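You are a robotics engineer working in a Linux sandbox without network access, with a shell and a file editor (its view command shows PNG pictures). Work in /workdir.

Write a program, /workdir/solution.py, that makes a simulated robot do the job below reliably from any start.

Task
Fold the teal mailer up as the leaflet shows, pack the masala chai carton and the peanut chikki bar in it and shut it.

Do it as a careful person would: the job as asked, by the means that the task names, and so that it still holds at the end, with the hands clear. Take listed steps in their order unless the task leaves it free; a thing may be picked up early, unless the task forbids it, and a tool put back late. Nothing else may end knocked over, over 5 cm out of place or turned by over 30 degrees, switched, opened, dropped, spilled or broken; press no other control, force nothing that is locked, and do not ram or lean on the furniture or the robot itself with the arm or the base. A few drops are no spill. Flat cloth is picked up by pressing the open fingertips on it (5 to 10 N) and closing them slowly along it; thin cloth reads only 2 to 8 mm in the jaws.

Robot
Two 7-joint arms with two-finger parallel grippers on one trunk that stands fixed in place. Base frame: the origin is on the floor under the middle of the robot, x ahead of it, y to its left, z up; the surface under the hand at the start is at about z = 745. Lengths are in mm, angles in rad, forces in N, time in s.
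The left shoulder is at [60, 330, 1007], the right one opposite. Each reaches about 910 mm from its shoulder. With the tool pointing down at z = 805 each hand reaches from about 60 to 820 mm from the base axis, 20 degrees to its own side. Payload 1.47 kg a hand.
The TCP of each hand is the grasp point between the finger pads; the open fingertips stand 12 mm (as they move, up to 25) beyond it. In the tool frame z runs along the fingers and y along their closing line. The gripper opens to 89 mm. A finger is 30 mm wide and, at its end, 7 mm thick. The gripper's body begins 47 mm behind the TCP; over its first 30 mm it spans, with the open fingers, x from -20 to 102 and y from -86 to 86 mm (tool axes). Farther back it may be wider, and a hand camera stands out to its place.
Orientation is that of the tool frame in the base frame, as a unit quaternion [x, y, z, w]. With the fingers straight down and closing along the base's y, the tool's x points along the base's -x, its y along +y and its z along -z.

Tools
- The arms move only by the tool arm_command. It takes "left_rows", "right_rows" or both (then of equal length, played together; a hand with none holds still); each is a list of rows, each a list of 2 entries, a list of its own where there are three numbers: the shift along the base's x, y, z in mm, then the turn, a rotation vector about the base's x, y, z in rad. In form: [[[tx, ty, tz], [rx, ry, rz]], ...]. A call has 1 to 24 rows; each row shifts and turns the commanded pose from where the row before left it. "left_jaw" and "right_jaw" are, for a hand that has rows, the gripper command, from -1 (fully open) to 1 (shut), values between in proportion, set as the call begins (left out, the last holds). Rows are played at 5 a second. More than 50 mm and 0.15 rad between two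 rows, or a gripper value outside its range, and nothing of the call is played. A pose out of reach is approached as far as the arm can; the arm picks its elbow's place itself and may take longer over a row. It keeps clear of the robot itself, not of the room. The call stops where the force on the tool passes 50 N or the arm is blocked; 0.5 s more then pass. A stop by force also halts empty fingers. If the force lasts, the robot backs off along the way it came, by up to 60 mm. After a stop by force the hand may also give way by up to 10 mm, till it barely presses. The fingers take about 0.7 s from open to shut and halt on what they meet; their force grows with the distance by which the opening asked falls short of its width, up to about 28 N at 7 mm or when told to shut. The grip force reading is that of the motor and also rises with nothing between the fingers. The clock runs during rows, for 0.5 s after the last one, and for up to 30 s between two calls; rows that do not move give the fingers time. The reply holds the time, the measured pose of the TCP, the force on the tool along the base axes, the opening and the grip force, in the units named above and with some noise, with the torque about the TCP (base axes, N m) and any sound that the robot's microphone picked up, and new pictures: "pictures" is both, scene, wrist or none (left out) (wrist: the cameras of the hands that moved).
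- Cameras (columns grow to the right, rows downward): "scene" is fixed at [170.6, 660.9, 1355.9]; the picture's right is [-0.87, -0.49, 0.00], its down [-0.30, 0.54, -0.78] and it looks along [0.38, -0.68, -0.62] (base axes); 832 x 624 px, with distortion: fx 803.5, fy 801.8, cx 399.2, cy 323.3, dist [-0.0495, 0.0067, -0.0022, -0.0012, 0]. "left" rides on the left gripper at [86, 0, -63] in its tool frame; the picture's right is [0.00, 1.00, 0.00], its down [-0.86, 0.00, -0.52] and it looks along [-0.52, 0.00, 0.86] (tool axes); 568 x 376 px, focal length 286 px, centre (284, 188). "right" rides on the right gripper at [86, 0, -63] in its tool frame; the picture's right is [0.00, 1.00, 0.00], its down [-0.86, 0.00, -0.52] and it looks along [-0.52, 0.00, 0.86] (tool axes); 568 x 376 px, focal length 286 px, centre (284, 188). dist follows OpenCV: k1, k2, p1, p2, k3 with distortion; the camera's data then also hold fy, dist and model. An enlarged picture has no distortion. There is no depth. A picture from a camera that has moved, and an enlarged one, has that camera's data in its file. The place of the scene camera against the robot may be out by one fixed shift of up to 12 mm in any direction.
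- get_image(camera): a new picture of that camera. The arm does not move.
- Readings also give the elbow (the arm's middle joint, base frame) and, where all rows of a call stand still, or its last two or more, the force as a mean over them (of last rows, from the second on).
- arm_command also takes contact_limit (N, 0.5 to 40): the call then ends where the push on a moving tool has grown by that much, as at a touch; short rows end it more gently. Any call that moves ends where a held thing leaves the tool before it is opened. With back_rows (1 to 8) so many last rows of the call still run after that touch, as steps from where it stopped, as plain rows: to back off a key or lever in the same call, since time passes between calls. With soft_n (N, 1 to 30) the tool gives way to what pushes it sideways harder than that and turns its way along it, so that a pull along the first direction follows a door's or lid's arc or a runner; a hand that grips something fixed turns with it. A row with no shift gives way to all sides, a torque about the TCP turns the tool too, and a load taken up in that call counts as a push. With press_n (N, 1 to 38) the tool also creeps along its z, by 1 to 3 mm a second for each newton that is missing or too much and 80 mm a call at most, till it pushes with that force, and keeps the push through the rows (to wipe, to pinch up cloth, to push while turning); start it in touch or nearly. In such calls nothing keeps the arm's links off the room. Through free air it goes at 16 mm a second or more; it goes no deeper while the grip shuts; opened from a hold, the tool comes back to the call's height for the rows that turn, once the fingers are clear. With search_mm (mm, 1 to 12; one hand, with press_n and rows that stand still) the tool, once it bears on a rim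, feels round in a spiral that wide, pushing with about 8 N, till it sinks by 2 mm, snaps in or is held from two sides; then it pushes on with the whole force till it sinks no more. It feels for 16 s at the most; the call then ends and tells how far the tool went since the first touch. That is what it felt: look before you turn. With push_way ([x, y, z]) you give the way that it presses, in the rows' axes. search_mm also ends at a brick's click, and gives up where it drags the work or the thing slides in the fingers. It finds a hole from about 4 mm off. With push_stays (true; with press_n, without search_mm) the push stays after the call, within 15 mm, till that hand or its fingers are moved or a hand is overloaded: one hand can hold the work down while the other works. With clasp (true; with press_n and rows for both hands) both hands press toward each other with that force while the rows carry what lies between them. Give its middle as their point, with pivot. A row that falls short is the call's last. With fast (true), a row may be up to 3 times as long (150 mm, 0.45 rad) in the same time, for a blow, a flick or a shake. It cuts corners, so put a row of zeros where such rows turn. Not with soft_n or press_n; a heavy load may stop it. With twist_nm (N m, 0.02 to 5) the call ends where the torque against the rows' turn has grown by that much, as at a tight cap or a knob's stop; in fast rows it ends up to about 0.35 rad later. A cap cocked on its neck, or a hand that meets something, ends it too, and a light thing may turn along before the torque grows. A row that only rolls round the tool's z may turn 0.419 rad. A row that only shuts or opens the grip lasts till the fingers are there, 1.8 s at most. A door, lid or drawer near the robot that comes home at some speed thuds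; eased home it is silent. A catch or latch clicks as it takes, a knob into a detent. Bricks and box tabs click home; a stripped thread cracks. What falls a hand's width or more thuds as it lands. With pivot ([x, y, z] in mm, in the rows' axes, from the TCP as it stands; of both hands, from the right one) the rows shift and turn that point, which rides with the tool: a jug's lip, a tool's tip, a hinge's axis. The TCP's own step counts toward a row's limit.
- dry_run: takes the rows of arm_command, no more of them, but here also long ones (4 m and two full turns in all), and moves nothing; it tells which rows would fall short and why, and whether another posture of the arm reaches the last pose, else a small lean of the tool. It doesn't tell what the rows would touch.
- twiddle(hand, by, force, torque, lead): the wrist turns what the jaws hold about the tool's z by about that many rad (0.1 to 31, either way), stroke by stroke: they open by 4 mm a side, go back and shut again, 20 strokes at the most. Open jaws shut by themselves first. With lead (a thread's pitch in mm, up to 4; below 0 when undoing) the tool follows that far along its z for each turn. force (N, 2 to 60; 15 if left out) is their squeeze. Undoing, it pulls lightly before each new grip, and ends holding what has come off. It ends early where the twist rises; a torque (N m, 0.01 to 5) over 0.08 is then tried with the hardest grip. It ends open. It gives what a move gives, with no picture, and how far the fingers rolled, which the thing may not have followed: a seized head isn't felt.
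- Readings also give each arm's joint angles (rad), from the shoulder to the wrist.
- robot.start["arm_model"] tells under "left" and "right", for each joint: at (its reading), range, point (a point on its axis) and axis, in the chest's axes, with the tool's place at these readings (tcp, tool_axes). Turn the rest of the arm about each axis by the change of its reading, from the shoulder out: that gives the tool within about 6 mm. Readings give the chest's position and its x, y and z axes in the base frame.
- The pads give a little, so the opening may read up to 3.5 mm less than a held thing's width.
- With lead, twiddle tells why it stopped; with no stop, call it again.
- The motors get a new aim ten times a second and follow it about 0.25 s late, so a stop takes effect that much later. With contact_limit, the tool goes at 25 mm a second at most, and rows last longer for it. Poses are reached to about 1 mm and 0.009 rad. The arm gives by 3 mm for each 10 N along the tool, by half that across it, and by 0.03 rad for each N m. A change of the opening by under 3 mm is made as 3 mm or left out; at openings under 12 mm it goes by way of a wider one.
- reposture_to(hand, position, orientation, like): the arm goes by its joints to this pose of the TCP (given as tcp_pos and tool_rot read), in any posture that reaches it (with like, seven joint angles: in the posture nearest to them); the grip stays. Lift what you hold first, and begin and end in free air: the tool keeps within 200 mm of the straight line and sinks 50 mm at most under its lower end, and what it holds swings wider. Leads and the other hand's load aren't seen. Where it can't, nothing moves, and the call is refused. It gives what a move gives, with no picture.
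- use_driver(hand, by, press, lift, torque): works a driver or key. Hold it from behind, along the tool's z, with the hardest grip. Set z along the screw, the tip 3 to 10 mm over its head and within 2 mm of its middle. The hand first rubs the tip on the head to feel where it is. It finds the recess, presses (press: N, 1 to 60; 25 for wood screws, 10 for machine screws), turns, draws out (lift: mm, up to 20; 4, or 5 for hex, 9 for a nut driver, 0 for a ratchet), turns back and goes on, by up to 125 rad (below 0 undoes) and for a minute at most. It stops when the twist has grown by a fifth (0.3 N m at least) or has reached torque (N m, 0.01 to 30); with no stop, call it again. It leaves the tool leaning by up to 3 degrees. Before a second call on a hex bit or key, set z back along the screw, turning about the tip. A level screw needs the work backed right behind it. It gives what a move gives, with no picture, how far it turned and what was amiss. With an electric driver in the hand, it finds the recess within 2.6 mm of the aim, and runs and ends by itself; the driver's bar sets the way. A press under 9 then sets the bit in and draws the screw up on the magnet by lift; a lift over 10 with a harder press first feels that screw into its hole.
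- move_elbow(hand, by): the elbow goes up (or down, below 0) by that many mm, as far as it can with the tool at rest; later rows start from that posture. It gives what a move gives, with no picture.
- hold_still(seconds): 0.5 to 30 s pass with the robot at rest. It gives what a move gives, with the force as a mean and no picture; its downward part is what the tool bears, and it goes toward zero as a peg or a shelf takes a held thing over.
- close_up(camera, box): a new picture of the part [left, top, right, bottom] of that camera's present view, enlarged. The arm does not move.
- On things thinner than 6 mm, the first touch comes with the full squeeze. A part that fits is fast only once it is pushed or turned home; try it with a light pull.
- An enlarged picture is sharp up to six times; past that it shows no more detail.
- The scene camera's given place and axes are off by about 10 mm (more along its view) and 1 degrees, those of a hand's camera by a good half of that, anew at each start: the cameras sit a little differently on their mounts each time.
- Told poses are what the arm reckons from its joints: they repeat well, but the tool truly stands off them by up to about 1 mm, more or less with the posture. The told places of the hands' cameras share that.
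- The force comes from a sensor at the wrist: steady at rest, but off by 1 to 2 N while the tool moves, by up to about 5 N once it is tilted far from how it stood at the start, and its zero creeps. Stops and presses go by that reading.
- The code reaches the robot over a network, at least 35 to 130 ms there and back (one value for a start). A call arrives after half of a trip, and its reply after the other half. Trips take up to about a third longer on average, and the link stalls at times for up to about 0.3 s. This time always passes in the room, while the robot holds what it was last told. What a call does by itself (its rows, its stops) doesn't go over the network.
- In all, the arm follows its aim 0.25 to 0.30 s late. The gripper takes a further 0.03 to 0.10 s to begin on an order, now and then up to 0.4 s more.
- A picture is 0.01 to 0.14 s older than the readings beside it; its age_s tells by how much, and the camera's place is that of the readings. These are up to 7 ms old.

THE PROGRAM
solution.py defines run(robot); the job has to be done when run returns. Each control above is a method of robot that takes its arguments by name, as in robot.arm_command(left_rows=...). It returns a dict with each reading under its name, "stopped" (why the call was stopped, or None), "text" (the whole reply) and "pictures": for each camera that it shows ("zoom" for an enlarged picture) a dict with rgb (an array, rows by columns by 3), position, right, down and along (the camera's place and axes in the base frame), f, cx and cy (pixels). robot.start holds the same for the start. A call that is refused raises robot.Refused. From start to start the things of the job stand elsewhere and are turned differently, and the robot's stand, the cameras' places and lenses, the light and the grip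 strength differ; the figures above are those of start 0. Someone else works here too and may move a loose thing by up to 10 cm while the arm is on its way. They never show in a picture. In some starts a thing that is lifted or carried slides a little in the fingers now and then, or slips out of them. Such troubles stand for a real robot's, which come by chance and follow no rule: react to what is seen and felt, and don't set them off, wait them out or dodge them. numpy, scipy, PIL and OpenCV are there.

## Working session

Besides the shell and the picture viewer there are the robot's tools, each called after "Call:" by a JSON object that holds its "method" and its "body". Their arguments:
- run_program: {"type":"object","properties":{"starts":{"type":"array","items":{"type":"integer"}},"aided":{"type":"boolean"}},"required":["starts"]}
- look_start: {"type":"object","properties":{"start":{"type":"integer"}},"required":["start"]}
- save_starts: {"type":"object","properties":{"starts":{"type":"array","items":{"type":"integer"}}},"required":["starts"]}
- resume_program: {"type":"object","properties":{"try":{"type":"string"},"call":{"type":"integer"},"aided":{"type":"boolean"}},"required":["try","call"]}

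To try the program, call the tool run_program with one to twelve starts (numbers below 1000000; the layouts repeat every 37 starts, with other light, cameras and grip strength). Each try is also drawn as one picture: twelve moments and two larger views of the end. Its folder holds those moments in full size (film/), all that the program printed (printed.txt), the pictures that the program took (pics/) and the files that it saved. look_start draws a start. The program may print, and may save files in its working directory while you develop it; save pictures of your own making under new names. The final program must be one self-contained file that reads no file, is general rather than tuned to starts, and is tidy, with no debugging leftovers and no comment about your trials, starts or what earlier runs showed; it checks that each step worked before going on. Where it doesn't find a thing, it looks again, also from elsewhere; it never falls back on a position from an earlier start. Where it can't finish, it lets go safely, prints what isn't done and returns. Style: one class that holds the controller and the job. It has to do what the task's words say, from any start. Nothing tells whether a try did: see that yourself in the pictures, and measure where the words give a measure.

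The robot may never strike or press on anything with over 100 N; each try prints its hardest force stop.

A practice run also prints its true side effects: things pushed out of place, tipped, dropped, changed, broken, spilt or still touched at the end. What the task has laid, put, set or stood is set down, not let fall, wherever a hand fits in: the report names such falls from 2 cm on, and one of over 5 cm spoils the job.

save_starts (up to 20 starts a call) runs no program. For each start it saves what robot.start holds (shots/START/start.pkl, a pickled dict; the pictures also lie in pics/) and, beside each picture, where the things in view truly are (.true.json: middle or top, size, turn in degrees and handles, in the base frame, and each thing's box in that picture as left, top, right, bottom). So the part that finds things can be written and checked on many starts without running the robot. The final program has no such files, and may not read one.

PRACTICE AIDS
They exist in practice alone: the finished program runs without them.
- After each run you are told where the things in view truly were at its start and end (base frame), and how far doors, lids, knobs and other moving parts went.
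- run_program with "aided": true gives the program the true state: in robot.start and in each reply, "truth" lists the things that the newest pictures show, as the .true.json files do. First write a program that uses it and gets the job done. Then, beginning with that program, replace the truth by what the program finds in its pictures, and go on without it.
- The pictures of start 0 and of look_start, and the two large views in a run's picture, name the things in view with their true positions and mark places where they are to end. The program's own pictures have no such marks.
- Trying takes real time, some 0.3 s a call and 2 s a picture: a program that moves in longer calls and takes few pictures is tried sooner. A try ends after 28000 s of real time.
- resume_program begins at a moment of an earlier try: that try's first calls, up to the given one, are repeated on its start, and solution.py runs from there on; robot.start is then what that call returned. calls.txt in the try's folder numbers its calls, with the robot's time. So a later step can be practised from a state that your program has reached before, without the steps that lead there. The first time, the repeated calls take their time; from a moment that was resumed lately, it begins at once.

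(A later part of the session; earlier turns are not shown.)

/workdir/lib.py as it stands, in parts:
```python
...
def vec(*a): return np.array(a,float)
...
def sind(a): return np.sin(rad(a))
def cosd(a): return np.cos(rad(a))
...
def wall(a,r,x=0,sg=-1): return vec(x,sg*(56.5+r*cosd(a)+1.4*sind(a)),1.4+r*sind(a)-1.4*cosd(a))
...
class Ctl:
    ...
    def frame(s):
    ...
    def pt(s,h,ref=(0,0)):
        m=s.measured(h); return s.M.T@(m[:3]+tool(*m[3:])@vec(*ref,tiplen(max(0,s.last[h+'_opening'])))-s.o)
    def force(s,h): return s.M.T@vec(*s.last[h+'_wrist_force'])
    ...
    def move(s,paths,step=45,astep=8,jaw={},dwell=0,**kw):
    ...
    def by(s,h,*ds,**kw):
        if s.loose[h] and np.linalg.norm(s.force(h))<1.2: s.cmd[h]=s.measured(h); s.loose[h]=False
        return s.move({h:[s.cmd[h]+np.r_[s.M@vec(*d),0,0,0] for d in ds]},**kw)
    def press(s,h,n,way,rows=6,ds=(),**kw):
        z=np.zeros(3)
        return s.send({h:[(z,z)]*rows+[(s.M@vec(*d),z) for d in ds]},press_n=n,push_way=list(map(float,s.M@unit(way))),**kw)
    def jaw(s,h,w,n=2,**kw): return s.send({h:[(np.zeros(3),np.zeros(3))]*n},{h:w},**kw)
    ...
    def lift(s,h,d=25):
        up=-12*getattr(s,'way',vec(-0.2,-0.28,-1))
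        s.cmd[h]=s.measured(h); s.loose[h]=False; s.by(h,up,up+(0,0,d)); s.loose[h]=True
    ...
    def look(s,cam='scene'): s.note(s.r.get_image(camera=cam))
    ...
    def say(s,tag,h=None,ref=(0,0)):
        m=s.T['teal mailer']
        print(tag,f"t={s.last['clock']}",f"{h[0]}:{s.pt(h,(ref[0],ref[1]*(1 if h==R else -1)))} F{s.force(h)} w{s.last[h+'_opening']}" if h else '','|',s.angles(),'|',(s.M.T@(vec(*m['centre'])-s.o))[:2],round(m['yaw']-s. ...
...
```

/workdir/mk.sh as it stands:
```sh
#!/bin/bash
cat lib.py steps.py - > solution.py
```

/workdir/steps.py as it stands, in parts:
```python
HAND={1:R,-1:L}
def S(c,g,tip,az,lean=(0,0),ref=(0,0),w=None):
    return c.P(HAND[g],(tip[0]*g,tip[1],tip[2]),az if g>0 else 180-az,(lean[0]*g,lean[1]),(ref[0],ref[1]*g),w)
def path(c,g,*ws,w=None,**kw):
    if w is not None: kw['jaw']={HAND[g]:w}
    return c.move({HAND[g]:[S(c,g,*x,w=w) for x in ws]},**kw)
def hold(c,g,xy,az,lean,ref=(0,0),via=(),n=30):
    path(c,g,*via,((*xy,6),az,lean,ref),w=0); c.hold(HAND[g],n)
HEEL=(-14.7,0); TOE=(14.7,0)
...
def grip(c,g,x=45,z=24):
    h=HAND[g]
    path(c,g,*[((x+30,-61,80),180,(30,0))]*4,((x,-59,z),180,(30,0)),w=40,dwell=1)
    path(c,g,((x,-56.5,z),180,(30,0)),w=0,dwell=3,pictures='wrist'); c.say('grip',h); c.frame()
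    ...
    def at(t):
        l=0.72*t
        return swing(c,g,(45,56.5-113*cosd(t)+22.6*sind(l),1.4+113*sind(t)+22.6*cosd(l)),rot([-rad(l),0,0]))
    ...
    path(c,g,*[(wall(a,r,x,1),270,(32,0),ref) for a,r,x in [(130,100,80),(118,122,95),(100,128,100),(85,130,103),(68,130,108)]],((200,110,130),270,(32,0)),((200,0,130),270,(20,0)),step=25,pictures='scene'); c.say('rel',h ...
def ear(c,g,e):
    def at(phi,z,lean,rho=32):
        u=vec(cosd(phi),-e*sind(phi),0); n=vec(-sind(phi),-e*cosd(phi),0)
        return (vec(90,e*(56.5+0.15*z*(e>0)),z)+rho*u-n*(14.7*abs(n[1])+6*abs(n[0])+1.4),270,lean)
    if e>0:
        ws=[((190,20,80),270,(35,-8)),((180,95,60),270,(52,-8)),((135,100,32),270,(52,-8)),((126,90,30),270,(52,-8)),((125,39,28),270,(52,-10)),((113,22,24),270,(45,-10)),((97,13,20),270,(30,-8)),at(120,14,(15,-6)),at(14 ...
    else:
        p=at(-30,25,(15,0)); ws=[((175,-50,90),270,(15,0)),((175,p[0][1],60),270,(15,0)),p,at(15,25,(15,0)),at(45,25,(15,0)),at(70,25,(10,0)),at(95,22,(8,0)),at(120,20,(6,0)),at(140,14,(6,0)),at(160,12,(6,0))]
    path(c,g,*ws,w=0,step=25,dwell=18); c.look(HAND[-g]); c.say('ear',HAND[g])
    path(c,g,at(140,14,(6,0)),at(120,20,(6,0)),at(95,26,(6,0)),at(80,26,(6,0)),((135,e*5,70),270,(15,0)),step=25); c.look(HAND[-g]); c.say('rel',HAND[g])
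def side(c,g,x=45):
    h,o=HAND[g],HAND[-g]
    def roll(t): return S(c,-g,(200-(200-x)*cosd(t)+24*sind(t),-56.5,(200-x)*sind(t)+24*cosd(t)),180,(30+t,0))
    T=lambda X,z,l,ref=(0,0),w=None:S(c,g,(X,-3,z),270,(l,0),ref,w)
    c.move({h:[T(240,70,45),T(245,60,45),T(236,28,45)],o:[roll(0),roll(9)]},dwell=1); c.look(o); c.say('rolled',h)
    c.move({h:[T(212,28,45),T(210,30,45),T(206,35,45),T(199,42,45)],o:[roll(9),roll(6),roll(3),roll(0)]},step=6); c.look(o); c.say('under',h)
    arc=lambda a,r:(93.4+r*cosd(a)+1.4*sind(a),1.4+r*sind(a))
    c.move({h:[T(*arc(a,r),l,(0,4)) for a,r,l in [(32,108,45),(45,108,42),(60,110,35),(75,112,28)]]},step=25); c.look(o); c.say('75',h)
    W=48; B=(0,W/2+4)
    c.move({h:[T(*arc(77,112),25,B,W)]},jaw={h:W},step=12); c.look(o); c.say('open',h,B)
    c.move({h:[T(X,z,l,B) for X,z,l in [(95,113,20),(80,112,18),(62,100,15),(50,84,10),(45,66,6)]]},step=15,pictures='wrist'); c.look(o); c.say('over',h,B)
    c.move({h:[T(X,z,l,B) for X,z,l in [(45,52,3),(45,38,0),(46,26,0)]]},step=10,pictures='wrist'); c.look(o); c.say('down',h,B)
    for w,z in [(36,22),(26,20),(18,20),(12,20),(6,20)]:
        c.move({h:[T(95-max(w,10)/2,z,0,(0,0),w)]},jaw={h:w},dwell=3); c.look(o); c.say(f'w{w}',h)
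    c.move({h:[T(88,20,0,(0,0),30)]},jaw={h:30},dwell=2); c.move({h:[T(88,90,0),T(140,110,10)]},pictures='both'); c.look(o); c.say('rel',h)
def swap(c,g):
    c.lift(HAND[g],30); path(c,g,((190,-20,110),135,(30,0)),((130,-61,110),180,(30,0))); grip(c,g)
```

Call:
{"method": "resume_program", "body": {"try": "035_start11", "call": 48, "aided": true}}

```text
start 11: the program ran to its end; ended at 135 s after 32 calls; force stops 0; side effects: gift box front is still touched; gift box right inner is still touched; picture: runs/036_start11/film.png
truly, at the start (base frame, mm): teal mailer middle [475.0, -18.0, 746.0], turned -109.0 degrees; masala chai carton middle [479.0, 277.0, 755.0], turned -63.0 degrees; teal mailer inside top [479.0, -19.0, 748.0], turned -109.0 degrees; peanut chikki bar middle [570.0, -272.0, 753.0], turned -136.0 degrees; teal mailer right lid wing middle [606.0, -174.0, 746.0], turned to 0.0 degrees (shut 90.0, open 0.0); teal mailer right back ear middle [519.0, -154.0, 746.0], turned to 0.0 degrees (shut 90.0, open 0.0); teal mailer right inner wall middle [412.0, -201.0, 746.0], turned to 0.0 degrees (shut 90.0, open 0.0); teal mailer right wall top middle [423.0, -169.0, 746.0], turned to 0.0 degrees (shut 90.0, open 0.0); teal mailer right outer wall middle [434.0, -136.0, 746.0], turned to -0.0 degrees (shut 90.0, open 0.0); teal mailer lid middle [640.0, -74.0, 746.0], turned to -0.0 degrees (shut 90.0, open 0.0); brass sev die middle [458.0, -519.0, 767.0], turned -13.0 degrees; teal mailer back wall middle [558.0, -46.0, 746.0], turned to -0.0 degrees (shut 90.0, open 0.0); teal mailer left front ear middle [430.0, 119.0, 746.0], turned to -0.0 degrees (shut 90.0, open 0.0); teal mailer tuck flap middle [718.0, -101.0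, 746.0], turned to -0.0 degrees (shut 90.0, open 0.0); die rest middle [414.0, -509.0, 755.0], turned -103.0 degrees; steel gathiya die middle [369.0, -498.0, 767.0], turned -13.0 degrees
truly, at the end (base frame, mm): teal mailer middle [447.0, 16.0, 749.0], turned -107.0 degrees; masala chai carton middle [477.0, 289.0, 755.0], turned -73.0 degrees; teal mailer inside top [451.0, 15.0, 751.0], turned -107.0 degrees; peanut chikki bar middle [570.0, -272.0, 753.0], turned -136.0 degrees; teal mailer right inner wall middle [417.0, -86.0, 820.0], turned to 65.6 degrees (shut 90.0, open 0.0); teal mailer front wall middle [393.0, 32.0, 781.0], turned to 89.9 degrees (shut 90.0, open 0.0); teal mailer right wall top middle [410.0, -111.0, 800.0], turned to 29.7 degrees (shut 90.0, open 0.0); teal mailer left front ear middle [421.0, 143.0, 783.0], turned to -10.3 degrees (shut 90.0, open 0.0); teal mailer right lid wing middle [498.0, -99.0, 863.0], turned to 62.5 degrees (shut 90.0, open 0.0); teal mailer right outer wall middle [415.0, -92.0, 772.0], turned to 54.0 degrees (shut 90.0, open 0.0); teal mailer right front ear middle [392.0, -60.0, 777.0], turned to 94.8 degrees (shut 90.0, open 0.0); teal mailer right back ear middle [464.0, -90.0, 784.0], turned to 75.6 degrees (shut 90.0, open 0.0); teal mailer left outer wall middle [483.0, 136.0, 754.0], turned to 0.6 degrees (shut 90.0, open 0.0); teal mailer back wall middle [513.0, -4.0, 779.0], turned to 67.0 degrees (shut 90.0, open 0.0); teal mailer left wall top middle [493.0, 169.0, 755.0], turned to 1.2 degrees (shut 90.0, open 0.0); teal mailer lid middle [543.0, -16.0, 859.0], turned to 1.9 degrees (shut 90.0, open 0.0)
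truly, parts that move: teal mailer right lid wing turns from 90 (shut) to 0 (open) degrees: 0 at the start, 0 to 100.2 on the way, 62.5 at the end; teal mailer right back ear turns from 90 (shut) to 0 (open) degrees: 0 at the start, -22.1 to 132.3 on the way, 75.6 at the end; teal mailer right inner wall turns from 90 (shut) to 0 (open) degrees: 0 at the start, 0 to 108.2 on the way, 65.6 at the end; teal mailer right wall top turns from 90 (shut) to 0 (open) degrees: 0 at the start, 0 to 58.4 on the way, 29.7 at the end; teal mailer right outer wall turns from 90 (shut) to 0 (open) degrees: -0 at the start, -0 to 90.5 on the way, 54 at the end; teal mailer lid turns from 90 (shut) to 0 (open) degrees: -0 at the start, -0 to 13.5 on the way, 1.9 at the end; teal mailer back wall turns from 90 (shut) to 0 (open) degrees: -0 at the start, -0 to 83.6 on the way, 67 at the end; teal mailer left front ear turns from 90 (shut) to 0 (open) degrees: -0 at the start, -10.3 to -0 on the way, -10.3 at the end
ear t=107.7 r:[65.2 32.2 10.8] F[ 2.4 -1.   0.9] w0.0 | B=72 F=88 lbe=-7 lfe=-10 lw=-1 lid=2 rbe=132 rfe=95 rw=100 | [-16.1   2. ] 2 1
rel t=109.7 r:[135.1   5.   69.8] F[0.  0.  0.2] w0.0 | B=68 F=89 lbe=-7 lfe=-10 lw=-1 lid=2 rbe=76 rfe=95 rw=63 | [-13.3  -0.3] 0 1
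rolled t=114.7 r:[236.3  -3.3  28.6] F[-0.3 -0.4  0.4] w0.0 | B=68 F=84 lbe=-6 lfe=-10 lI=2 lw=-1 lO=5 lT=2 lid=2 rbe=76 rfe=95 rw=63 | [-18.    1.4] 0 11
under t=117.5 r:[200.1  -3.3  42.8] F[ 0.2  0.1 -0.8] w0.0 | B=68 F=89 lbe=-5 lfe=-10 lI=1 lw=-1 lO=1 lT=1 lid=2 rbe=76 rfe=95 rw=63 rO=13 | [-15.5   0.1] 0 2
75 t=119.6 r:[128.1  -3.  109.5] F[ 2.  -0.2  3. ] w0.0 | B=68 F=89 lbe=-5 lfe=-10 lI=1 lw=-1 lO=1 lT=1 lid=2 rbe=76 rfe=95 rw=63 rO=54 | [-17.7   0.4] 1 1
open t=120.6 r:[121.1  -3.  113.1] F[1.8 0.2 2.5] w47.5 | B=68 F=88 lbe=-5 lfe=-10 lI=1 lw=-1 lO=1 lT=1 lid=2 rbe=76 rfe=95 rw=63 rO=57 | [-16.8   0.7] 0 1
over t=123.3 r:[45.2 -3.  68.9] F[-0.2 -1.1  4.9] w48.0 | B=68 F=88 lfe=-10 lO=1 lT=1 lid=2 rbe=100 rfe=95 rI=36 rw=63 rO=90 rT=58 | [-17.1   1.7] 1 1
down t=125.2 r:[38.1 -4.1 33.4] F[-11.9  -2.6   6.7] w53.2 | B=67 F=89 lbe=-5 lfe=-10 lI=1 lO=1 lT=1 lid=2 rfe=95 rI=95 rw=63 rO=88 rT=37 | [-10.7   1.5] 0 1
w36 t=126.7 r:[67.7 -4.5 30.4] F[-13.9  -3.4   8.2] w52.0 | B=67 F=89 lbe=-5 lfe=-10 lI=1 lO=1 lT=1 lid=2 rfe=95 rI=104 rw=63 rO=89 rT=30 | [-8.8  2.1] 0 2
w26 t=128.1 r:[70.7 -5.  31. ] F[-18.3  -3.9   7.7] w52.0 | B=67 F=89 lbe=-5 lfe=-10 lI=1 lO=1 lT=1 lid=2 rfe=95 rI=107 rw=63 rO=89 rT=28 | [-6.6  1.7] 0 2
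w18 t=129.6 r:[73.  -5.1 31. ] F[-21.8  -4.6   8.8] w51.6 | B=67 F=89 lbe=-5 lfe=-10 lI=1 lO=1 lT=1 lid=2 rfe=95 rI=108 rw=63 rO=89 rT=27 | [-4.4  1.3] 0 2
w12 t=131.1 r:[74.2 -5.5 31.2] F[-23.6  -5.5   8.5] w51.6 | B=67 F=89 lbe=-5 lfe=-10 lI=1 lO=1 lT=1 lid=2 rfe=95 rI=108 rw=63 rO=89 rT=27 | [-3.5  1.6] -1 2
w6 t=132.6 r:[75.  -5.3 31.5] F[-23.9  -5.6   9.8] w51.1 | B=67 F=89 lbe=-5 lfe=-10 lI=1 lO=1 lT=1 lid=2 rfe=95 rI=108 rw=63 rO=89 rT=27 | [-2.5  1.9] -1 2
   ! ['stopped in row 3 (right hand): the held thing left the tool; the commanded pose is now the measured one']
rel t=134.9 r:[89.3 -2.5 90.1] F[0.1 0.8 0.2] w30.4 | B=67 F=90 lfe=-10 lT=1 lid=2 rbe=76 rfe=95 rI=66 rw=62 rO=54 rT=30 | [-15.8   1. ] 0 2
```

```bash
cd /workdir && grep -n "79.9" runs/035_start11/calls.txt; python3 - <<'EOF'
s=open('steps.py').read()
s+='''def middle(c,g):
    hold(c,g,(68,-3),180,(30,0),HEEL,[((125,-3,100),180,(30,0),HEEL)]*3,30); c.look(HAND[g]); c.frame(); c.say('hold',HAND[g],HEEL)
'''
s=s.replace("""((135,100,32),270,(52,-8)),((126,90,30),270,(52,-8)),((125,39,28),270,(52,-10)),((113,22,24),270,(45,-10)),((97,13,20),270,(30,-8)),at(120,14,(15,-6)),at(140,12,(8,-6)),at(162,10,(6,-6))]""",
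"""((135,100,32),270,(52,-4)),((127,90,28),270,(52,-4)),((127,60,26),270,(52,-4)),((126,36,24),270,(52,-10))]
        path(c,g,*ws,w=0,step=25,pictures='both'); c.say('half',HAND[g])
        ws=[((115,20,20),270,(45,-10)),((97,12,16),270,(30,-8)),at(120,14,(18,-6)),at(140,12,(10,-6)),at(162,10,(10,-6))]""")
open('steps.py','w').write(s)
EOF
./mk.sh <<'EOF'
def job(c):
    c.w={L:0,R:0}; c.look(L); c.frame(); c.lift(L,30); path(c,-1,((180,0,110),135,(30,0))); middle(c,-1); ear(c,1,1); ear(c,1,-1); c.look()
EOF
```

```text
41:41 79.9 s arm_command
```

Call:
{"method": "resume_program", "body": {"try": "035_start11", "call": 41, "aided": true}}

```text
start 11: the program ran to its end; ended at 105 s after 15 calls; force stops 1, the hardest at 50 N; side effects: gift box is still touched; gift box right front ear is still touched; picture: runs/037_start11/film.png
truly, at the start (base frame, mm): teal mailer middle [475.0, -18.0, 746.0], turned -109.0 degrees; masala chai carton middle [479.0, 277.0, 755.0], turned -63.0 degrees; teal mailer inside top [479.0, -19.0, 748.0], turned -109.0 degrees; peanut chikki bar middle [570.0, -272.0, 753.0], turned -136.0 degrees; teal mailer right lid wing middle [606.0, -174.0, 746.0], turned to 0.0 degrees (shut 90.0, open 0.0); teal mailer right back ear middle [519.0, -154.0, 746.0], turned to 0.0 degrees (shut 90.0, open 0.0); teal mailer right inner wall middle [412.0, -201.0, 746.0], turned to 0.0 degrees (shut 90.0, open 0.0); teal mailer right wall top middle [423.0, -169.0, 746.0], turned to 0.0 degrees (shut 90.0, open 0.0); teal mailer right outer wall middle [434.0, -136.0, 746.0], turned to -0.0 degrees (shut 90.0, open 0.0); teal mailer lid middle [640.0, -74.0, 746.0], turned to -0.0 degrees (shut 90.0,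 open 0.0); brass sev die middle [458.0, -519.0, 767.0], turned -13.0 degrees; teal mailer back wall middle [558.0, -46.0, 746.0], turned to -0.0 degrees (shut 90.0, open 0.0); teal mailer left front ear middle [430.0, 119.0, 746.0], turned to -0.0 degrees (shut 90.0, open 0.0); teal mailer tuck flap middle [718.0, -101.0, 746.0], turned to -0.0 degrees (shut 90.0, open 0.0); die rest middle [414.0, -509.0, 755.0], turned -103.0 degrees; steel gathiya die middle [369.0, -498.0, 767.0], turned -13.0 degrees
truly, at the end (base frame, mm): teal mailer middle [463.0, 20.0, 746.0], turned -99.0 degrees; masala chai carton middle [481.0, 287.0, 755.0], turned -68.0 degrees; teal mailer inside top [467.0, 19.0, 748.0], turned -99.0 degrees; teal mailer right front ear middle [413.0, -75.0, 778.0], turned to 63.9 degrees (shut 90.0, open 0.0); teal mailer right outer wall middle [445.0, -104.0, 747.0], turned to 0.0 degrees (shut 90.0, open 0.0); teal mailer left outer wall middle [482.0, 143.0, 747.0], turned to 0.0 degrees (shut 90.0, open 0.0); teal mailer front wall middle [406.0, 28.0, 778.0], turned to 87.6 degrees (shut 90.0, open 0.0); teal mailer right wall top middle [439.0, -138.0, 747.0], turned to 0.0 degrees (shut 90.0, open 0.0); teal mailer left front ear middle [419.0, 142.0, 776.0], turned to -10.3 degrees (shut 90.0, open 0.0); teal mailer back wall middle [533.0, 9.0, 775.0], turned to 63.4 degrees (shut 90.0, open 0.0); teal mailer left back ear middle [553.0, 122.0, 772.0], turned to -7.4 degrees (shut 90.0, open 0.0); teal mailer right inner wall middle [434.0, -172.0, 747.0], turned to 0.0 degrees (shut 90.0, open 0.0); teal mailer left wall top middle [487.0, 178.0, 747.0], turned to -0.0 degrees (shut 90.0, open 0.0); teal mailer left inner wall middle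 [492.0, 212.0, 747.0], turned to 0.3 degrees (shut 90.0, open 0.0); teal mailer left lid wing middle [582.0, 108.0, 854.0], turned to -1.0 degrees (shut 90.0, open 0.0); teal mailer lid middle [566.0, 4.0, 854.0], turned to 6.1 degrees (shut 90.0, open 0.0)
truly, parts that move: teal mailer right lid wing turns from 90 (shut) to 0 (open) degrees: 0 at the start, 0 to 90.7 on the way, 50.6 at the end; teal mailer right back ear turns from 90 (shut) to 0 (open) degrees: 0 at the start, -22.1 to 118.8 on the way, 67.2 at the end; teal mailer right inner wall turns from 90 (shut) to 0 (open) degrees: 0 at the start, 0 to 0 on the way, 0 at the end; teal mailer right wall top turns from 90 (shut) to 0 (open) degrees: 0 at the start, 0 to 0 on the way, 0 at the end; teal mailer right outer wall turns from 90 (shut) to 0 (open) degrees: -0 at the start, -0 to 0.8 on the way, 0 at the end; teal mailer lid turns from 90 (shut) to 0 (open) degrees: -0 at the start, -0 to 13.5 on the way, 6.1 at the end; teal mailer back wall turns from 90 (shut) to 0 (open) degrees: -0 at the start, -0 to 91.4 on the way, 63.4 at the end; teal mailer left front ear turns from 90 (shut) to 0 (open) degrees: -0 at the start, -10.3 to -0 on the way, -10.3 at the end
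hold t=88.8 l:[-68.8  -4.2   1.8] F[ 0.3 -4.9 33.6] w0.0 | B=84 F=81 lbe=-7 lfe=-10 lid=8 rbe=-7 rfe=-10 | [-0.3  0.1] 0 
half t=92.4 r:[125.9  36.7  24.1] F[ 0.6  0.3 -0.2] w0.0 | B=91 F=81 lbe=-7 lfe=-10 lw=-1 rbe=50 rfe=-10 | [-0.3  0.1] 0 
ear t=98.6 r:[64.4 31.1 11.1] F[ 0.4 -2.5  2.2] w0.0 | B=62 F=81 lbe=-7 lfe=-10 rbe=119 rfe=-10 rw=91 | [-7.6 11.5] 7 
rel t=100.7 r:[134.7   4.2  70. ] F[-0.   0.1 -0.1] w0.0 | B=62 F=81 lbe=-7 lfe=-10 rbe=67 rfe=-10 rw=51 | [-7.6 11.5] 7 
   ! ['stopped in row 16 (right hand): the force on the tool passed its limit at 50 N (the readings are from after the stop); the commanded pose is now the measured one']
STOP t=104.5 l:[-67.5  -1.4   9.9] F[-0.6 -2.   2.3] w0.0 | B=63 F=88 lbe=-7 lfe=-10 lw=-1 lid=6 rbe=67 | [-23.7  13.2] 7 
STOP t=104.5 r:[ 94.9 -19.6  18. ] F[0.5 0.4 0.7] w0.0 | B=63 F=88 lbe=-7 lfe=-10 lw=-1 lid=6 rbe=67 | [-23.7  13.2] 7
```

```bash
cd /workdir && ls runs/037_start11/pics runs/037_start11/film; tail -16 runs/037_start11/calls.txt; cat > mont.py <<'EOF'
import sys
from PIL import Image
ims=[Image.open(f).convert('RGB') for f in sys.argv[1:]]
H=min(500,max(i.height for i in ims)); ims=[i.resize((i.width*H//i.height,H)) for i in ims]
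rows=[[]]
for i in ims:
    if sum(j.width for j in rows[-1])+i.width>1750: rows.append([])
    rows[-1].append(i)
o=Image.new('RGB',(max(sum(j.width for j in r) for r in rows),H*len(rows)))
for k,r in enumerate(rows):
    x=0
    for i in r: o.paste(i,(x,k*H)); x+=i.width
o.save('v/a.png')
EOF
```

```text
runs/037_start11/film:
00_51s.png
01_56s.png
02_64s.png
03_72s.png
04_80s.png
05_80s.png
06_87s.png
07_92s.png
08_98s.png
09_104s.png
10_105s.png
11_105s.png

runs/037_start11/pics:
055_scene.json
055_scene.png
056_scene.json
056_scene.png
057_left.json
057_left.png
063_left.json
063_left.png
064_right.json
064_right.png
064_scene.json
064_scene.png
068_left.json
068_left.png
070_left.json
070_left.png
073_scene.json
073_scene.png
41 79.9 s arm_command
42 80.0 s get_image
43 80.0 s get_image
44 81.8 s arm_command
45 83.6 s arm_command
46 86.5 s arm_command
47 88.8 s arm_command
48 88.8 s get_image
49 92.4 s arm_command
50 97.8 s arm_command
51 98.6 s arm_command
52 98.7 s get_image
53 100.7 s arm_command
54 100.8 s get_image
55 104.5 s arm_command
56 104.5 s get_image
```

```bash
cd /workdir/runs/037_start11 && python3 ../../mont.py pics/064_right.png pics/064_scene.png pics/063_left.png pics/068_left.png film/07_92s.png film/08_98s.png 2>&1; cd /workdir; ls v/a.png runs/037_start11/v 2>/dev/null; R=runs/037_start11; python3 mont.py $R/pics/064_right.png $R/pics/064_scene.png $R/pics/063_left.png $R/pics/068_left.png
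```

```text
Traceback (most recent call last):
  File "/workdir/runs/037_start11/../../mont.py", line 13, in <module>
    o.save('v/a.png')
    ~~~~~~^^^^^^^^^^^
FileNotFoundError: [Errno 2] No such file or directory: 'v/a.png'
v/a.png
```

View /workdir/v/a.png

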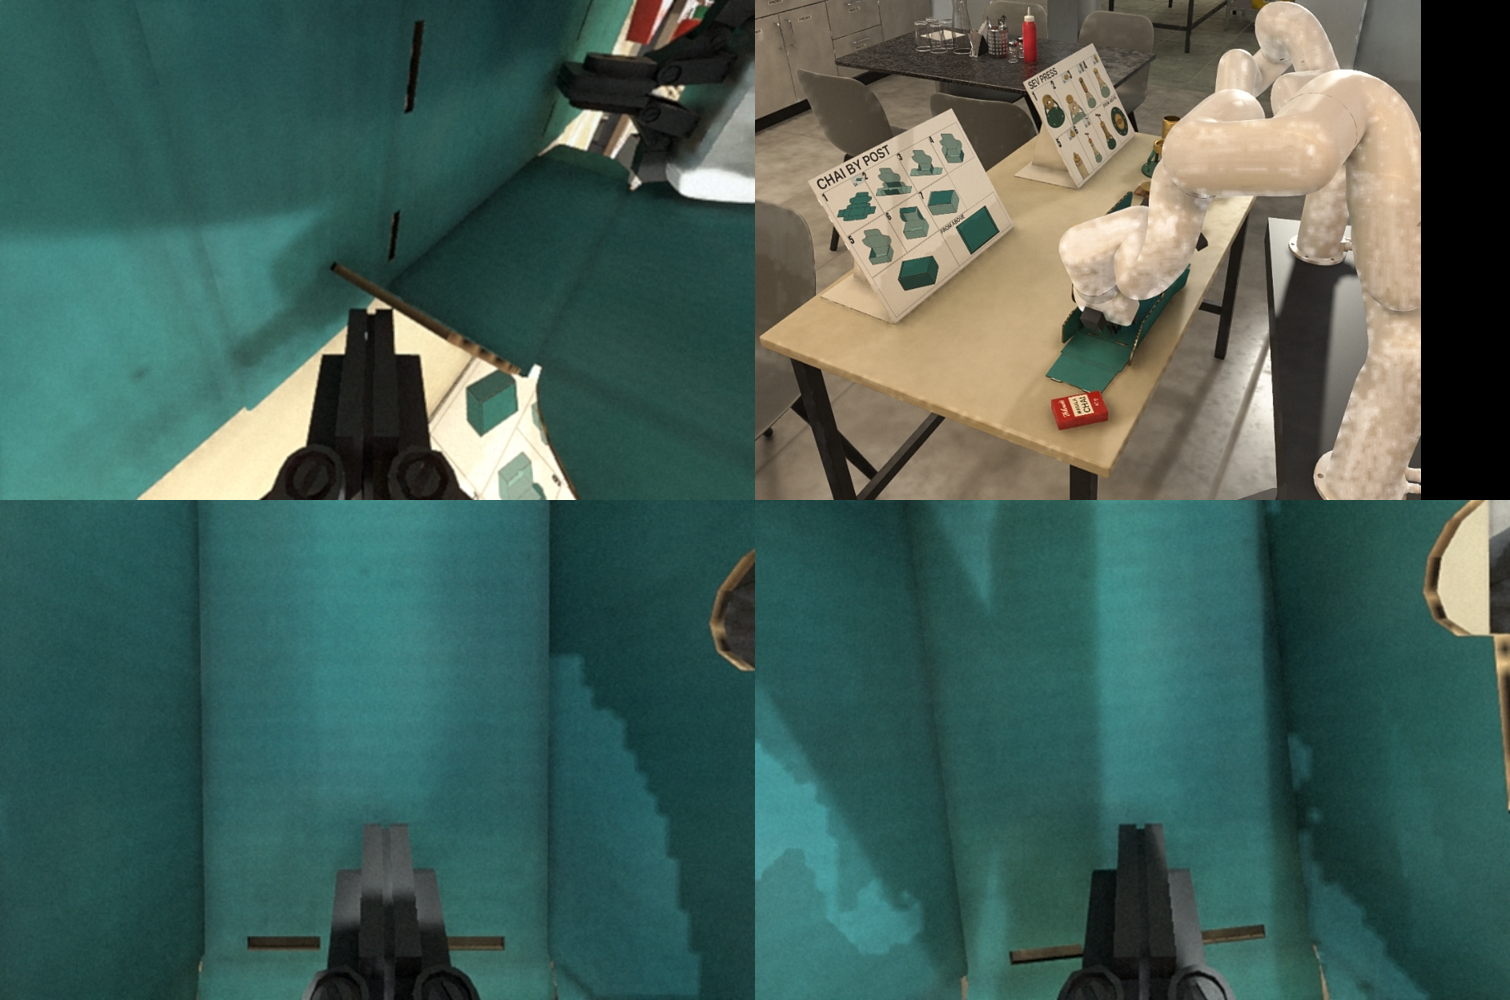

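```bash
cd /workdir && ./mk.sh <<'EOF'
def job(c):
    c.w={L:0,R:0}; c.look(L); c.frame(); c.loose[R]=False
    for tip,ln in [((121,28,22),(48,-10)),((115,20,20),(45,-10)),((109,17,19),(40,-9)),((103,15,17),(35,-9)),((97,12,16),(30,-8)),((91,18,15),(24,-7)),((86,24,14),(18,-6)),((75,28,12),(10,-6))]:
        path(c,1,(tip,270,ln),step=10,pictures='both'); c.say(str(tip),R); print('     L',c.force(L),c.pt(L,HEEL))
EOF
```

```text
(no output)
```

Call:
{"method": "resume_program", "body": {"try": "037_start11", "call": 49, "aided": true}}

```text
start 11: the program ran to its end; ended at 100 s after 10 calls; force stops 0; side effects: gift box is still touched; gift box right back ear is still touched; picture: runs/038_start11/film.png
truly, at the start (base frame, mm): teal mailer middle [475.0, -18.0, 746.0], turned -109.0 degrees; masala chai carton middle [479.0, 277.0, 755.0], turned -63.0 degrees; teal mailer inside top [479.0, -19.0, 748.0], turned -109.0 degrees; peanut chikki bar middle [570.0, -272.0, 753.0], turned -136.0 degrees; teal mailer right lid wing middle [606.0, -174.0, 746.0], turned to 0.0 degrees (shut 90.0, open 0.0); teal mailer right back ear middle [519.0, -154.0, 746.0], turned to 0.0 degrees (shut 90.0, open 0.0); teal mailer right inner wall middle [412.0, -201.0, 746.0], turned to 0.0 degrees (shut 90.0, open 0.0); teal mailer right wall top middle [423.0, -169.0, 746.0], turned to 0.0 degrees (shut 90.0, open 0.0); teal mailer right outer wall middle [434.0, -136.0, 746.0], turned to -0.0 degrees (shut 90.0, open 0.0); teal mailer lid middle [640.0, -74.0, 746.0], turned to -0.0 degrees (shut 90.0, open 0.0); brass sev die middle [458.0, -519.0, 767.0], turned -13.0 degrees; teal mailer back wall middle [558.0, -46.0, 746.0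], turned to -0.0 degrees (shut 90.0, open 0.0); teal mailer left front ear middle [430.0, 119.0, 746.0], turned to -0.0 degrees (shut 90.0, open 0.0); teal mailer tuck flap middle [718.0, -101.0, 746.0], turned to -0.0 degrees (shut 90.0, open 0.0); die rest middle [414.0, -509.0, 755.0], turned -103.0 degrees; steel gathiya die middle [369.0, -498.0, 767.0], turned -13.0 degrees
truly, at the end (base frame, mm): teal mailer middle [444.0, 1.0, 746.0], turned -106.0 degrees; masala chai carton middle [479.0, 277.0, 755.0], turned -63.0 degrees; teal mailer inside top [448.0, 0.0, 748.0], turned -106.0 degrees; teal mailer right back ear middle [473.0, -80.0, 780.0], turned to 142.5 degrees (shut 90.0, open 0.0); teal mailer right outer wall middle [410.0, -120.0, 747.0], turned to 0.0 degrees (shut 90.0, open 0.0); teal mailer left outer wall middle [477.0, 121.0, 747.0], turned to 0.0 degrees (shut 90.0, open 0.0); teal mailer left front ear middle [412.0, 129.0, 776.0], turned to -10.3 degrees (shut 90.0, open 0.0); teal mailer left back ear middle [540.0, 93.0, 775.0], turned to -7.4 degrees (shut 90.0, open 0.0); teal mailer back wall middle [506.0, -17.0, 777.0], turned to 74.9 degrees (shut 90.0, open 0.0); teal mailer front wall middle [385.0, 17.0, 777.0], turned to 81.3 degrees (shut 90.0, open 0.0); teal mailer right wall top middle [401.0, -153.0, 747.0], turned to 0.0 degrees (shut 90.0, open 0.0); teal mailer left wall top middle [487.0, 155.0, 747.0], turned to -0.1 degrees (shut 90.0, open 0.0); teal mailer right front ear middle [350.0, -92.0, 776.0], turned to -10.3 degrees (shut 90.0, open 0.0); teal mailer right lid wing middle [493.0, -123.0, 862.0], turned to 0.3 degrees (shut 90.0, open 0.0); teal mailer right inner wall middle [391.0, -186.0, 747.0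], turned to 0.0 degrees (shut 90.0, open 0.0); teal mailer lid middle [522.0, -21.0, 862.0], turned to 6.7 degrees (shut 90.0, open 0.0)
truly, parts that move: teal mailer right lid wing turns from 90 (shut) to 0 (open) degrees: 0 at the start, 0 to 0.3 on the way, 0.3 at the end; teal mailer right back ear turns from 90 (shut) to 0 (open) degrees: 0 at the start, -7.4 to 142.5 on the way, 142.5 at the end; teal mailer right inner wall turns from 90 (shut) to 0 (open) degrees: 0 at the start, 0 to 0 on the way, 0 at the end; teal mailer right wall top turns from 90 (shut) to 0 (open) degrees: 0 at the start, 0 to 0 on the way, 0 at the end; teal mailer right outer wall turns from 90 (shut) to 0 (open) degrees: -0 at the start, -0 to -0 on the way, 0 at the end; teal mailer lid turns from 90 (shut) to 0 (open) degrees: -0 at the start, -0 to 7.8 on the way, 6.7 at the end; teal mailer back wall turns from 90 (shut) to 0 (open) degrees: -0 at the start, -0 to 91.4 on the way, 74.9 at the end; teal mailer left front ear turns from 90 (shut) to 0 (open) degrees: -0 at the start, -10.3 to -0 on the way, -10.3 at the end
(121, 28, 22) t=93.6 r:[120.8  27.5  22.3] F[ 0.6 -0.4  0.1] w0.0 | B=91 F=81 lbe=-7 lfe=-10 lw=-1 rbe=61 rfe=-10 | [-0.3  0. ] 0 
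     L [ 0.3 -4.9 33.6] [-68.9  -3.9   2. ]
(115, 20, 20) t=94.6 r:[114.4  19.4  20. ] F[ 0.2 -0.7  0.2] w0.0 | B=90 F=81 lbe=-7 lfe=-10 lw=-1 rbe=69 rfe=-10 | [-0.3  0. ] 0 
     L [ 0.3 -5.3 33.9] [-68.9  -3.9   2. ]
(109, 17, 19) t=95.4 r:[109.1  17.3  19.5] F[ 0.4 -0.6  0. ] w0.0 | B=89 F=81 lbe=-7 lfe=-10 lw=-1 rbe=76 rfe=-10 | [-0.3  0. ] 0 
     L [ 1.1 -4.5 32.3] [-68.9  -3.9   2. ]
(103, 15, 17) t=96.2 r:[102.1  14.2  17.5] F[ 0.7 -0.1  0.4] w0.0 | B=88 F=81 lbe=-7 lfe=-10 lw=-1 lid=7 rbe=85 rfe=-10 | [-0.3  0. ] 0 
     L [-0.4 -5.  34.1] [-68.9  -3.9   2. ]
(97, 12, 16) t=97.0 r:[96.7 10.8 15.7] F[ 0.7 -0.1 -0.3] w0.0 | B=87 F=81 lbe=-7 lfe=-10 lw=-1 lid=7 rbe=93 rfe=-10 | [-0.3  0. ] 0 
     L [ 0.5 -4.8 33.1] [-68.9  -3.9   2. ]
(91, 18, 15) t=98.0 r:[91.  18.2 15.5] F[ 0.8 -0.2 -0.1] w0.0 | B=82 F=81 lbe=-7 lfe=-10 lw=-1 rbe=103 rfe=-10 | [-0.3  0. ] 0 
     L [ 0.6 -4.8 33.3] [-68.9  -3.9   2. ]
(86, 24, 14) t=98.9 r:[86.  23.  13.6] F[ 0.8 -0.7 -0.1] w0.0 | B=77 F=81 lbe=-7 lfe=-10 lw=-1 rbe=117 rfe=-10 | [-0.3  0. ] 0 
     L [ 0.2 -4.9 33.1] [-68.9  -3.9   2. ]
(75, 28, 12) t=99.9 r:[74.8 27.5 12.1] F[ 0.7 -1.   0.1] w0.0 | B=75 F=81 lbe=-7 lfe=-10 lid=7 rbe=142 rfe=-10 | [-0.3  0. ] 0 
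     L [ 0.7 -4.7 33.2] [-68.9  -3.9   2. ]
```

```bash
cd /workdir && python3 - <<'EOF'
s=open('steps.py').read()
a=s.index('def ear('); b=s.index('def swap(')
new='''def ear(c,g,e):
    def at(phi,z,lean,rho=39):
        u=vec(cosd(phi),-e*sind(phi),0); n=vec(-sind(phi),-e*cosd(phi),0)
        p=vec(90,e*(56.5+0.15*z),z)+rho*u-1.4*n
        return (p-vec(5*np.clip(4*n[0],-1,1),14.7*np.clip(3*n[1],-1,1),0),270,lean)
    if e>0:
        path(c,g,((190,20,80),270,(35,-8)),((180,95,60),270,(52,-8)),((135,100,32),270,(52,-4)),((127,90,28),270,(52,-4)),w=0)
        ws=[((127,60,26),270,(52,-4)),((126,36,24),270,(52,-10)),((121,25,22),270,(50,-12)),((114,16,20),270,(46,-12)),((97,8,15),270,(33,-10)),at(115,12,(20,-8)),at(140,10,(12,-6)),at(165,9,(10,-6))]
    else:
        p=at(-30,20,(15,0)); path(c,g,((175,-50,90),270,(15,0)),((175,p[0][1],60),270,(15,0)),p,w=0)
        ws=[at(15,16,(15,0)),at(45,16,(15,0)),at(70,16,(12,0)),at(90,16,(10,0)),at(115,14,(10,0)),at(140,11,(10,0)),at(165,10,(10,0))]
    path(c,g,*ws,step=12,astep=4,dwell=15); c.look(); c.say('ear',HAND[g])
    path(c,g,at(140,12,(10,-3)),at(115,16,(12,-3)),at(90,22,(15,-3)),((125,0,50),270,(20,-3)),((150,0,85),270,(20,0)),step=25); c.look(); c.say('rel',HAND[g])
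def upright(c,g):
    path(c,g,((200,40,130),270,(32,0)),((195,135,130),270,(32,0)),((110,135,130),270,(32,0)),*[(wall(a,130,100,1),270,(32,0),TOE) for a in (65,80,97)],step=35,dwell=3); c.look(); c.say('push',HAND[g])
    path(c,g,(wall(72,130,100,1),270,(32,0),TOE),((200,115,130),270,(32,0)),((215,0,110),270,(35,0))); c.look(); c.say('upright',HAND[g])
def side(c,g,x=45):
    h,o=HAND[g],HAND[-g]
    def roll(t): return S(c,-g,(200-(200-x)*cosd(t)+24*sind(t),-56.5,(200-x)*sind(t)+24*cosd(t)),180,(30+t,0))
    T=lambda X,z,l,ref=(0,0),w=None:S(c,g,(X,-3,z),270,(l,0),ref,w)
    c.move({h:[T(240,80,45),T(250,65,45),T(238,28,45)],o:[roll(0),roll(9)]},dwell=1); c.look(o); c.say('rolled',h)
    c.move({h:[T(212,28,45),T(210,30,45),T(206,35,45),T(199,42,45)],o:[roll(9),roll(6),roll(3),roll(0)]},step=8); c.look(o); c.say('under',h)
    arc=lambda a,r:(93.4+r*cosd(a)+1.4*sind(a),1.4+r*sind(a))
    c.move({h:[T(*arc(a,r),l,(0,4)) for a,r,l in [(32,108,45),(45,108,42),(60,110,35),(75,112,28)]]},step=20); c.look(o); c.say('75',h)
    W=46; B=(0,W/2+4)
    c.move({h:[T(*arc(77,112),25,B,W)]},jaw={h:W},step=12); c.look(o); c.say('open',h,B)
    c.move({h:[T(X,z,l,B) for X,z,l in [(95,113,20),(80,112,18),(62,100,15),(52,84,10),(48,66,6)]]},step=10,pictures='wrist'); c.look(o); c.say('over',h,B)
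    c.move({h:[T(X,z,l,B) for X,z,l in [(47,52,3),(46,38,0)]]},step=7,pictures='wrist'); c.look(o); c.say('down',h,B)
    for w,z in [(38,30),(30,24),(22,22),(14,22),(0,22)]:
        c.move({h:[T(95.3-max(w,10)/2,z,0,(0,0),max(w,10))]},jaw={h:w},dwell=3); c.look(o); c.say(f'w{w}',h)
def side2(c,g):
    h,o=HAND[g],HAND[-g]
    T=lambda X,z,l,ref=(0,0),w=None:S(c,g,(X,-3,z),270,(l,0),ref,w)
    c.press(h,12,(0,0,-1),8); c.look(o); c.say('press',h)
    c.jaw(h,26); c.move({h:[T(88,90,0),T(140,110,10)]},pictures='both'); c.look(o); c.say('rel',h)
'''
open('steps.py','w').write(s[:a]+new+s[b:])
EOF
./mk.sh <<'EOF'
def job(c):
    c.w={L:0,R:0}; c.look(L); c.frame(); ear(c,1,1); ear(c,1,-1); upright(c,1)
    c.lift(L,5); path(c,-1,((125,-3,100),180,(30,0),HEEL),((110,-61,110),180,(30,0))); grip(c,-1); side(c,1); side2(c,1)
EOF
```

```text
(no output)
```

Call:
{"method": "resume_program", "body": {"try": "037_start11", "call": 48, "aided": true}}

```text
start 11: the program ran to its end; ended at 153 s after 49 calls; force stops 0; side effects: gift box front is still touched; picture: runs/039_start11/film.png
truly, at the start (base frame, mm): teal mailer middle [475.0, -18.0, 746.0], turned -109.0 degrees; masala chai carton middle [479.0, 277.0, 755.0], turned -63.0 degrees; teal mailer inside top [479.0, -19.0, 748.0], turned -109.0 degrees; peanut chikki bar middle [570.0, -272.0, 753.0], turned -136.0 degrees; teal mailer right lid wing middle [606.0, -174.0, 746.0], turned to 0.0 degrees (shut 90.0, open 0.0); teal mailer right back ear middle [519.0, -154.0, 746.0], turned to 0.0 degrees (shut 90.0, open 0.0); teal mailer right inner wall middle [412.0, -201.0, 746.0], turned to 0.0 degrees (shut 90.0, open 0.0); teal mailer right wall top middle [423.0,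 -169.0, 746.0], turned to 0.0 degrees (shut 90.0, open 0.0); teal mailer right outer wall middle [434.0, -136.0, 746.0], turned to -0.0 degrees (shut 90.0, open 0.0); teal mailer lid middle [640.0, -74.0, 746.0], turned to -0.0 degrees (shut 90.0, open 0.0); brass sev die middle [458.0, -519.0, 767.0], turned -13.0 degrees; teal mailer back wall middle [558.0, -46.0, 746.0], turned to -0.0 degrees (shut 90.0, open 0.0); teal mailer left front ear middle [430.0, 119.0, 746.0], turned to -0.0 degrees (shut 90.0, open 0.0); teal mailer tuck flap middle [718.0, -101.0, 746.0], turned to -0.0 degrees (shut 90.0, open 0.0); die rest middle [414.0, -509.0, 755.0], turned -103.0 degrees; steel gathiya die middle [369.0, -498.0, 767.0], turned -13.0 degrees
truly, at the end (base frame, mm): teal mailer middle [446.0, 0.0, 747.0], turned -106.0 degrees; masala chai carton middle [479.0, 277.0, 755.0], turned -63.0 degrees; teal mailer inside top [450.0, -1.0, 748.0], turned -106.0 degrees; peanut chikki bar middle [570.0, -272.0, 753.0], turned -136.0 degrees; teal mailer front wall middle [392.0, 16.0, 778.0], turned to 90.0 degrees (shut 90.0, open 0.0); teal mailer left front ear middle [419.0, 127.0, 777.0], turned to -10.3 degrees (shut 90.0, open 0.0); teal mailer right inner wall middle [418.0, -99.0, 815.0], turned to 63.0 degrees (shut 90.0, open 0.0); teal mailer right wall top middle [410.0, -127.0, 799.0], turned to 42.8 degrees (shut 90.0, open 0.0); teal mailer right lid wing middle [482.0, -119.0, 864.0], turned to 1.2 degrees (shut 90.0, open 0.0); teal mailer left outer wall middle [480.0, 121.0, 747.0], turned to 0.7 degrees (shut 90.0, open 0.0); teal mailer right outer wall middle [416.0, -109.0, 771.0], turned to 51.2 degrees (shut 90.0, open 0.0); teal mailer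 right front ear middle [392.0, -78.0, 777.0], turned to 89.5 degrees (shut 90.0, open 0.0); teal mailer left wall top middle [490.0, 154.0, 747.0], turned to 1.2 degrees (shut 90.0, open 0.0); teal mailer back wall middle [505.0, -16.0, 778.0], turned to 81.5 degrees (shut 90.0, open 0.0); teal mailer left back ear middle [539.0, 93.0, 776.0], turned to -7.4 degrees (shut 90.0, open 0.0); teal mailer left lid wing middle [540.0, 83.0, 864.0], turned to -1.0 degrees (shut 90.0, open 0.0)
truly, parts that move: teal mailer right lid wing turns from 90 (shut) to 0 (open) degrees: 0 at the start, 0 to 4.5 on the way, 1.2 at the end; teal mailer right back ear turns from 90 (shut) to 0 (open) degrees: 0 at the start, -7.4 to 164.8 on the way, 93.9 at the end; teal mailer right inner wall turns from 90 (shut) to 0 (open) degrees: 0 at the start, 0 to 110.5 on the way, 63 at the end; teal mailer right wall top turns from 90 (shut) to 0 (open) degrees: 0 at the start, 0 to 76.6 on the way, 42.8 at the end; teal mailer right outer wall turns from 90 (shut) to 0 (open) degrees: -0 at the start, -0 to 90.5 on the way, 51.2 at the end; teal mailer lid turns from 90 (shut) to 0 (open) degrees: -0 at the start, -0 to 7.8 on the way, 7.4 at the end; teal mailer back wall turns from 90 (shut) to 0 (open) degrees: -0 at the start, -0 to 92.4 on the way, 81.5 at the end; teal mailer left front ear turns from 90 (shut) to 0 (open) degrees: -0 at the start, -10.3 to -0 on the way, -10.3 at the end
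1 r:[ 58.1 -31.7  10.4] F[0.5 0.5 0. ] w0.0 | B=76 F=82 lbe=-7 lfe=-10 lid=6 rbe=94 rfe=166 | [-0.3  0.1] 0 
rel t=115.2 r:[150.3   0.4  85.6] F[-0.1 -0.1 -0.1] w0.0 | B=76 F=82 lbe=-7 lfe=-10 rbe=94 rfe=96 | [-0.3  0.1] 0 
push t=119.1 r:[100.8  57.2 131.2] F[1.  1.8 0. ] w0.0 | B=92 F=82 lbe=-7 lfe=-10 lw=-6 lid=8 rbe=94 rfe=96 rw=4 | [-0.3  0.1] 0 
upright t=121.5 r:[215.2  -0.4 110.6] F[-0.1  0.1 -0.1] w0.0 | B=84 F=82 lbe=-7 lfe=-10 lw=-1 lid=8 rfe=96 rw=1 | [-0.3  0.1] 0 
grip t=127.5 l:[-44.9 -55.9  23.6] F[ 0.1 -0.9  0.4] w2.9 | B=82 F=90 lbe=-7 lfe=-10 lw=-1 lid=7 rfe=96 rw=1 | [-0.5  1.1] 0 
rolled t=129.3 r:[238.2  -2.8  28. ] F[-0.3 -0.3 -0.4] w0.0 | B=81 F=83 lbe=-7 lfe=-10 lI=2 lw=-1 lO=5 lT=2 lid=7 rfe=96 | [-1.9  1.6] 0 11
under t=131.6 r:[198.8  -3.   42.2] F[ 0.4 -0.5 -1. ] w0.0 | B=81 F=90 lbe=-7 lfe=-10 lw=-1 lO=1 lT=1 rbe=94 rfe=96 rI=8 rw=1 rO=22 rT=9 | [-0.9  1.9] 1 
75 t=133.7 r:[126.4  -2.7 107.8] F[ 0.8 -0.2 -0.3] w0.0 | B=81 F=90 lbe=-7 lfe=-10 lw=-1 lO=1 lT=1 rbe=94 rfe=96 rI=7 rw=1 rO=72 rT=8 | [-0.6  0.9] 0 
open t=134.7 r:[120.   -2.9 110.9] F[ 0.2 -0.4 -0.3] w45.6 | B=81 F=90 lbe=-7 lfe=-10 lw=-1 lO=1 lT=1 rbe=94 rfe=96 rI=6 rw=1 rO=75 rT=7 | [-0.6  0.9] 0 
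over t=137.8 r:[48.  -2.5 66.9] F[ 1.1 -0.1  2.4] w45.6 | B=81 F=90 lbe=-7 lfe=-10 lO=1 lT=1 lid=7 rfe=96 rI=20 rw=1 rO=90 rT=72 | [-0.6  0.9] 0 
down t=139.3 r:[45.4 -2.6 39.2] F[0.1 0.5 1.9] w46.0 | B=81 F=90 lbe=-7 lfe=-10 lI=1 lw=-1 lO=1 lT=1 rfe=96 rI=50 rO=90 rT=77 | [0.3 1.2] 0 
w38 t=140.7 r:[76.  -3.5 30.7] F[-0.2  0.5  2.2] w38.4 | B=82 F=90 lbe=-7 lfe=-10 lI=1 lw=-1 lO=1 lT=1 rfe=96 rI=64 rO=90 rT=76 | [0.3 1.2] 0 
w30 t=142.2 r:[80.4 -3.2 24.5] F[ 0.5  0.5 -0.2] w30.8 | B=82 F=90 lbe=-7 lfe=-10 lI=1 lw=-1 lO=1 lT=1 rfe=94 rI=77 rO=89 rT=76 | [0.3 1.2] 0 
w22 t=143.7 r:[83.9 -2.7 23.3] F[1.1 0.3 2.7] w21.6 | B=82 F=90 lbe=-7 lfe=-10 lI=1 lw=-1 lO=1 lT=1 rfe=92 rI=88 rO=89 rT=76 | [-0.9  1.9] 0 
w14 t=145.1 r:[87.8 -2.9 22.7] F[0.9 0.4 2.5] w15.6 | B=82 F=90 lbe=-7 lfe=-10 lI=1 lw=-1 lO=1 lT=1 rfe=90 rI=97 rO=89 rT=74 | [0.3 1.2] 0 
w0 t=146.6 r:[90.3 -2.8 22.9] F[ 1.3 -0.2  1.6] w9.2 | B=82 F=90 lbe=-7 lfe=-10 lI=1 lw=-1 lO=1 lT=1 rfe=90 rI=110 rO=90 rT=70 | [-0.6  0.9] 0 
press t=148.8 r:[90.  -2.6 22.8] F[ 5.  -2.9 13.7] w9.2 | B=82 F=90 lbe=-7 lfe=-10 lI=1 lw=-1 lO=1 lT=1 rfe=90 rI=110 rO=90 rT=70 | [-0.6  0.9] 0 
rel t=152.5 r:[139.3  -3.7 104.9] F[-0.  -0.2  0. ] w26.4 | B=82 F=90 lbe=-7 lfe=-10 lw=-1 lO=1 lT=1 rfe=90 rI=63 rw=1 rO=51 rT=43 | [0.3 1.2] 0
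```

```bash
cd /workdir && grep -n "137.8\|146.6" runs/039_start11/calls.txt; ./mk.sh <<'EOF'
def job(c):
    c.w={L:0,R:46}; c.look(L); c.frame(); g=1; h,o=R,L
    T=lambda X,z,l,ref=(0,0),w=None:S(c,g,(X,-3,z),270,(l,0),ref,w)
    W=46; B=(0,W/2+4)
    c.move({h:[T(X,z,l,B) for X,z,l in [(60,67,4),(82,68,0)]]},step=10); c.look(o); c.say('strip',h,B)
    for n in (12,25,25):
        c.press(h,n,(0,0,-1),10); c.look(o); c.say('press',h,B)
    c.by(h,(0,0,6)); c.say('up',h,B)
    c.move({h:[T(X,z,l,B) for X,z,l in [(70,67,2),(48,66,4),(47,52,3),(46,38,0)]]},step=7); c.look(o); c.say('down',h,B)
    for w,z in [(38,30),(30,24),(22,22),(14,22),(10,22),(0,22)]:
        c.move({h:[T(95.3-max(w,10)/2,z,0,(0,0),max(w,10))]},jaw={h:w},dwell=3); c.look(o); c.say(f'w{w}',h)
    c.press(h,35,(0,0,-1),10); c.look(o); c.say('press',h)
    c.by(h,(0,0,4))
    c.jaw(h,26); c.move({h:[T(88,90,0),T(140,110,10)]},pictures='both'); c.look(o); c.say('rel',h)
EOF
```

```text
79:79 137.8 s arm_command
91:91 146.6 s arm_command
92:92 146.6 s get_image
```

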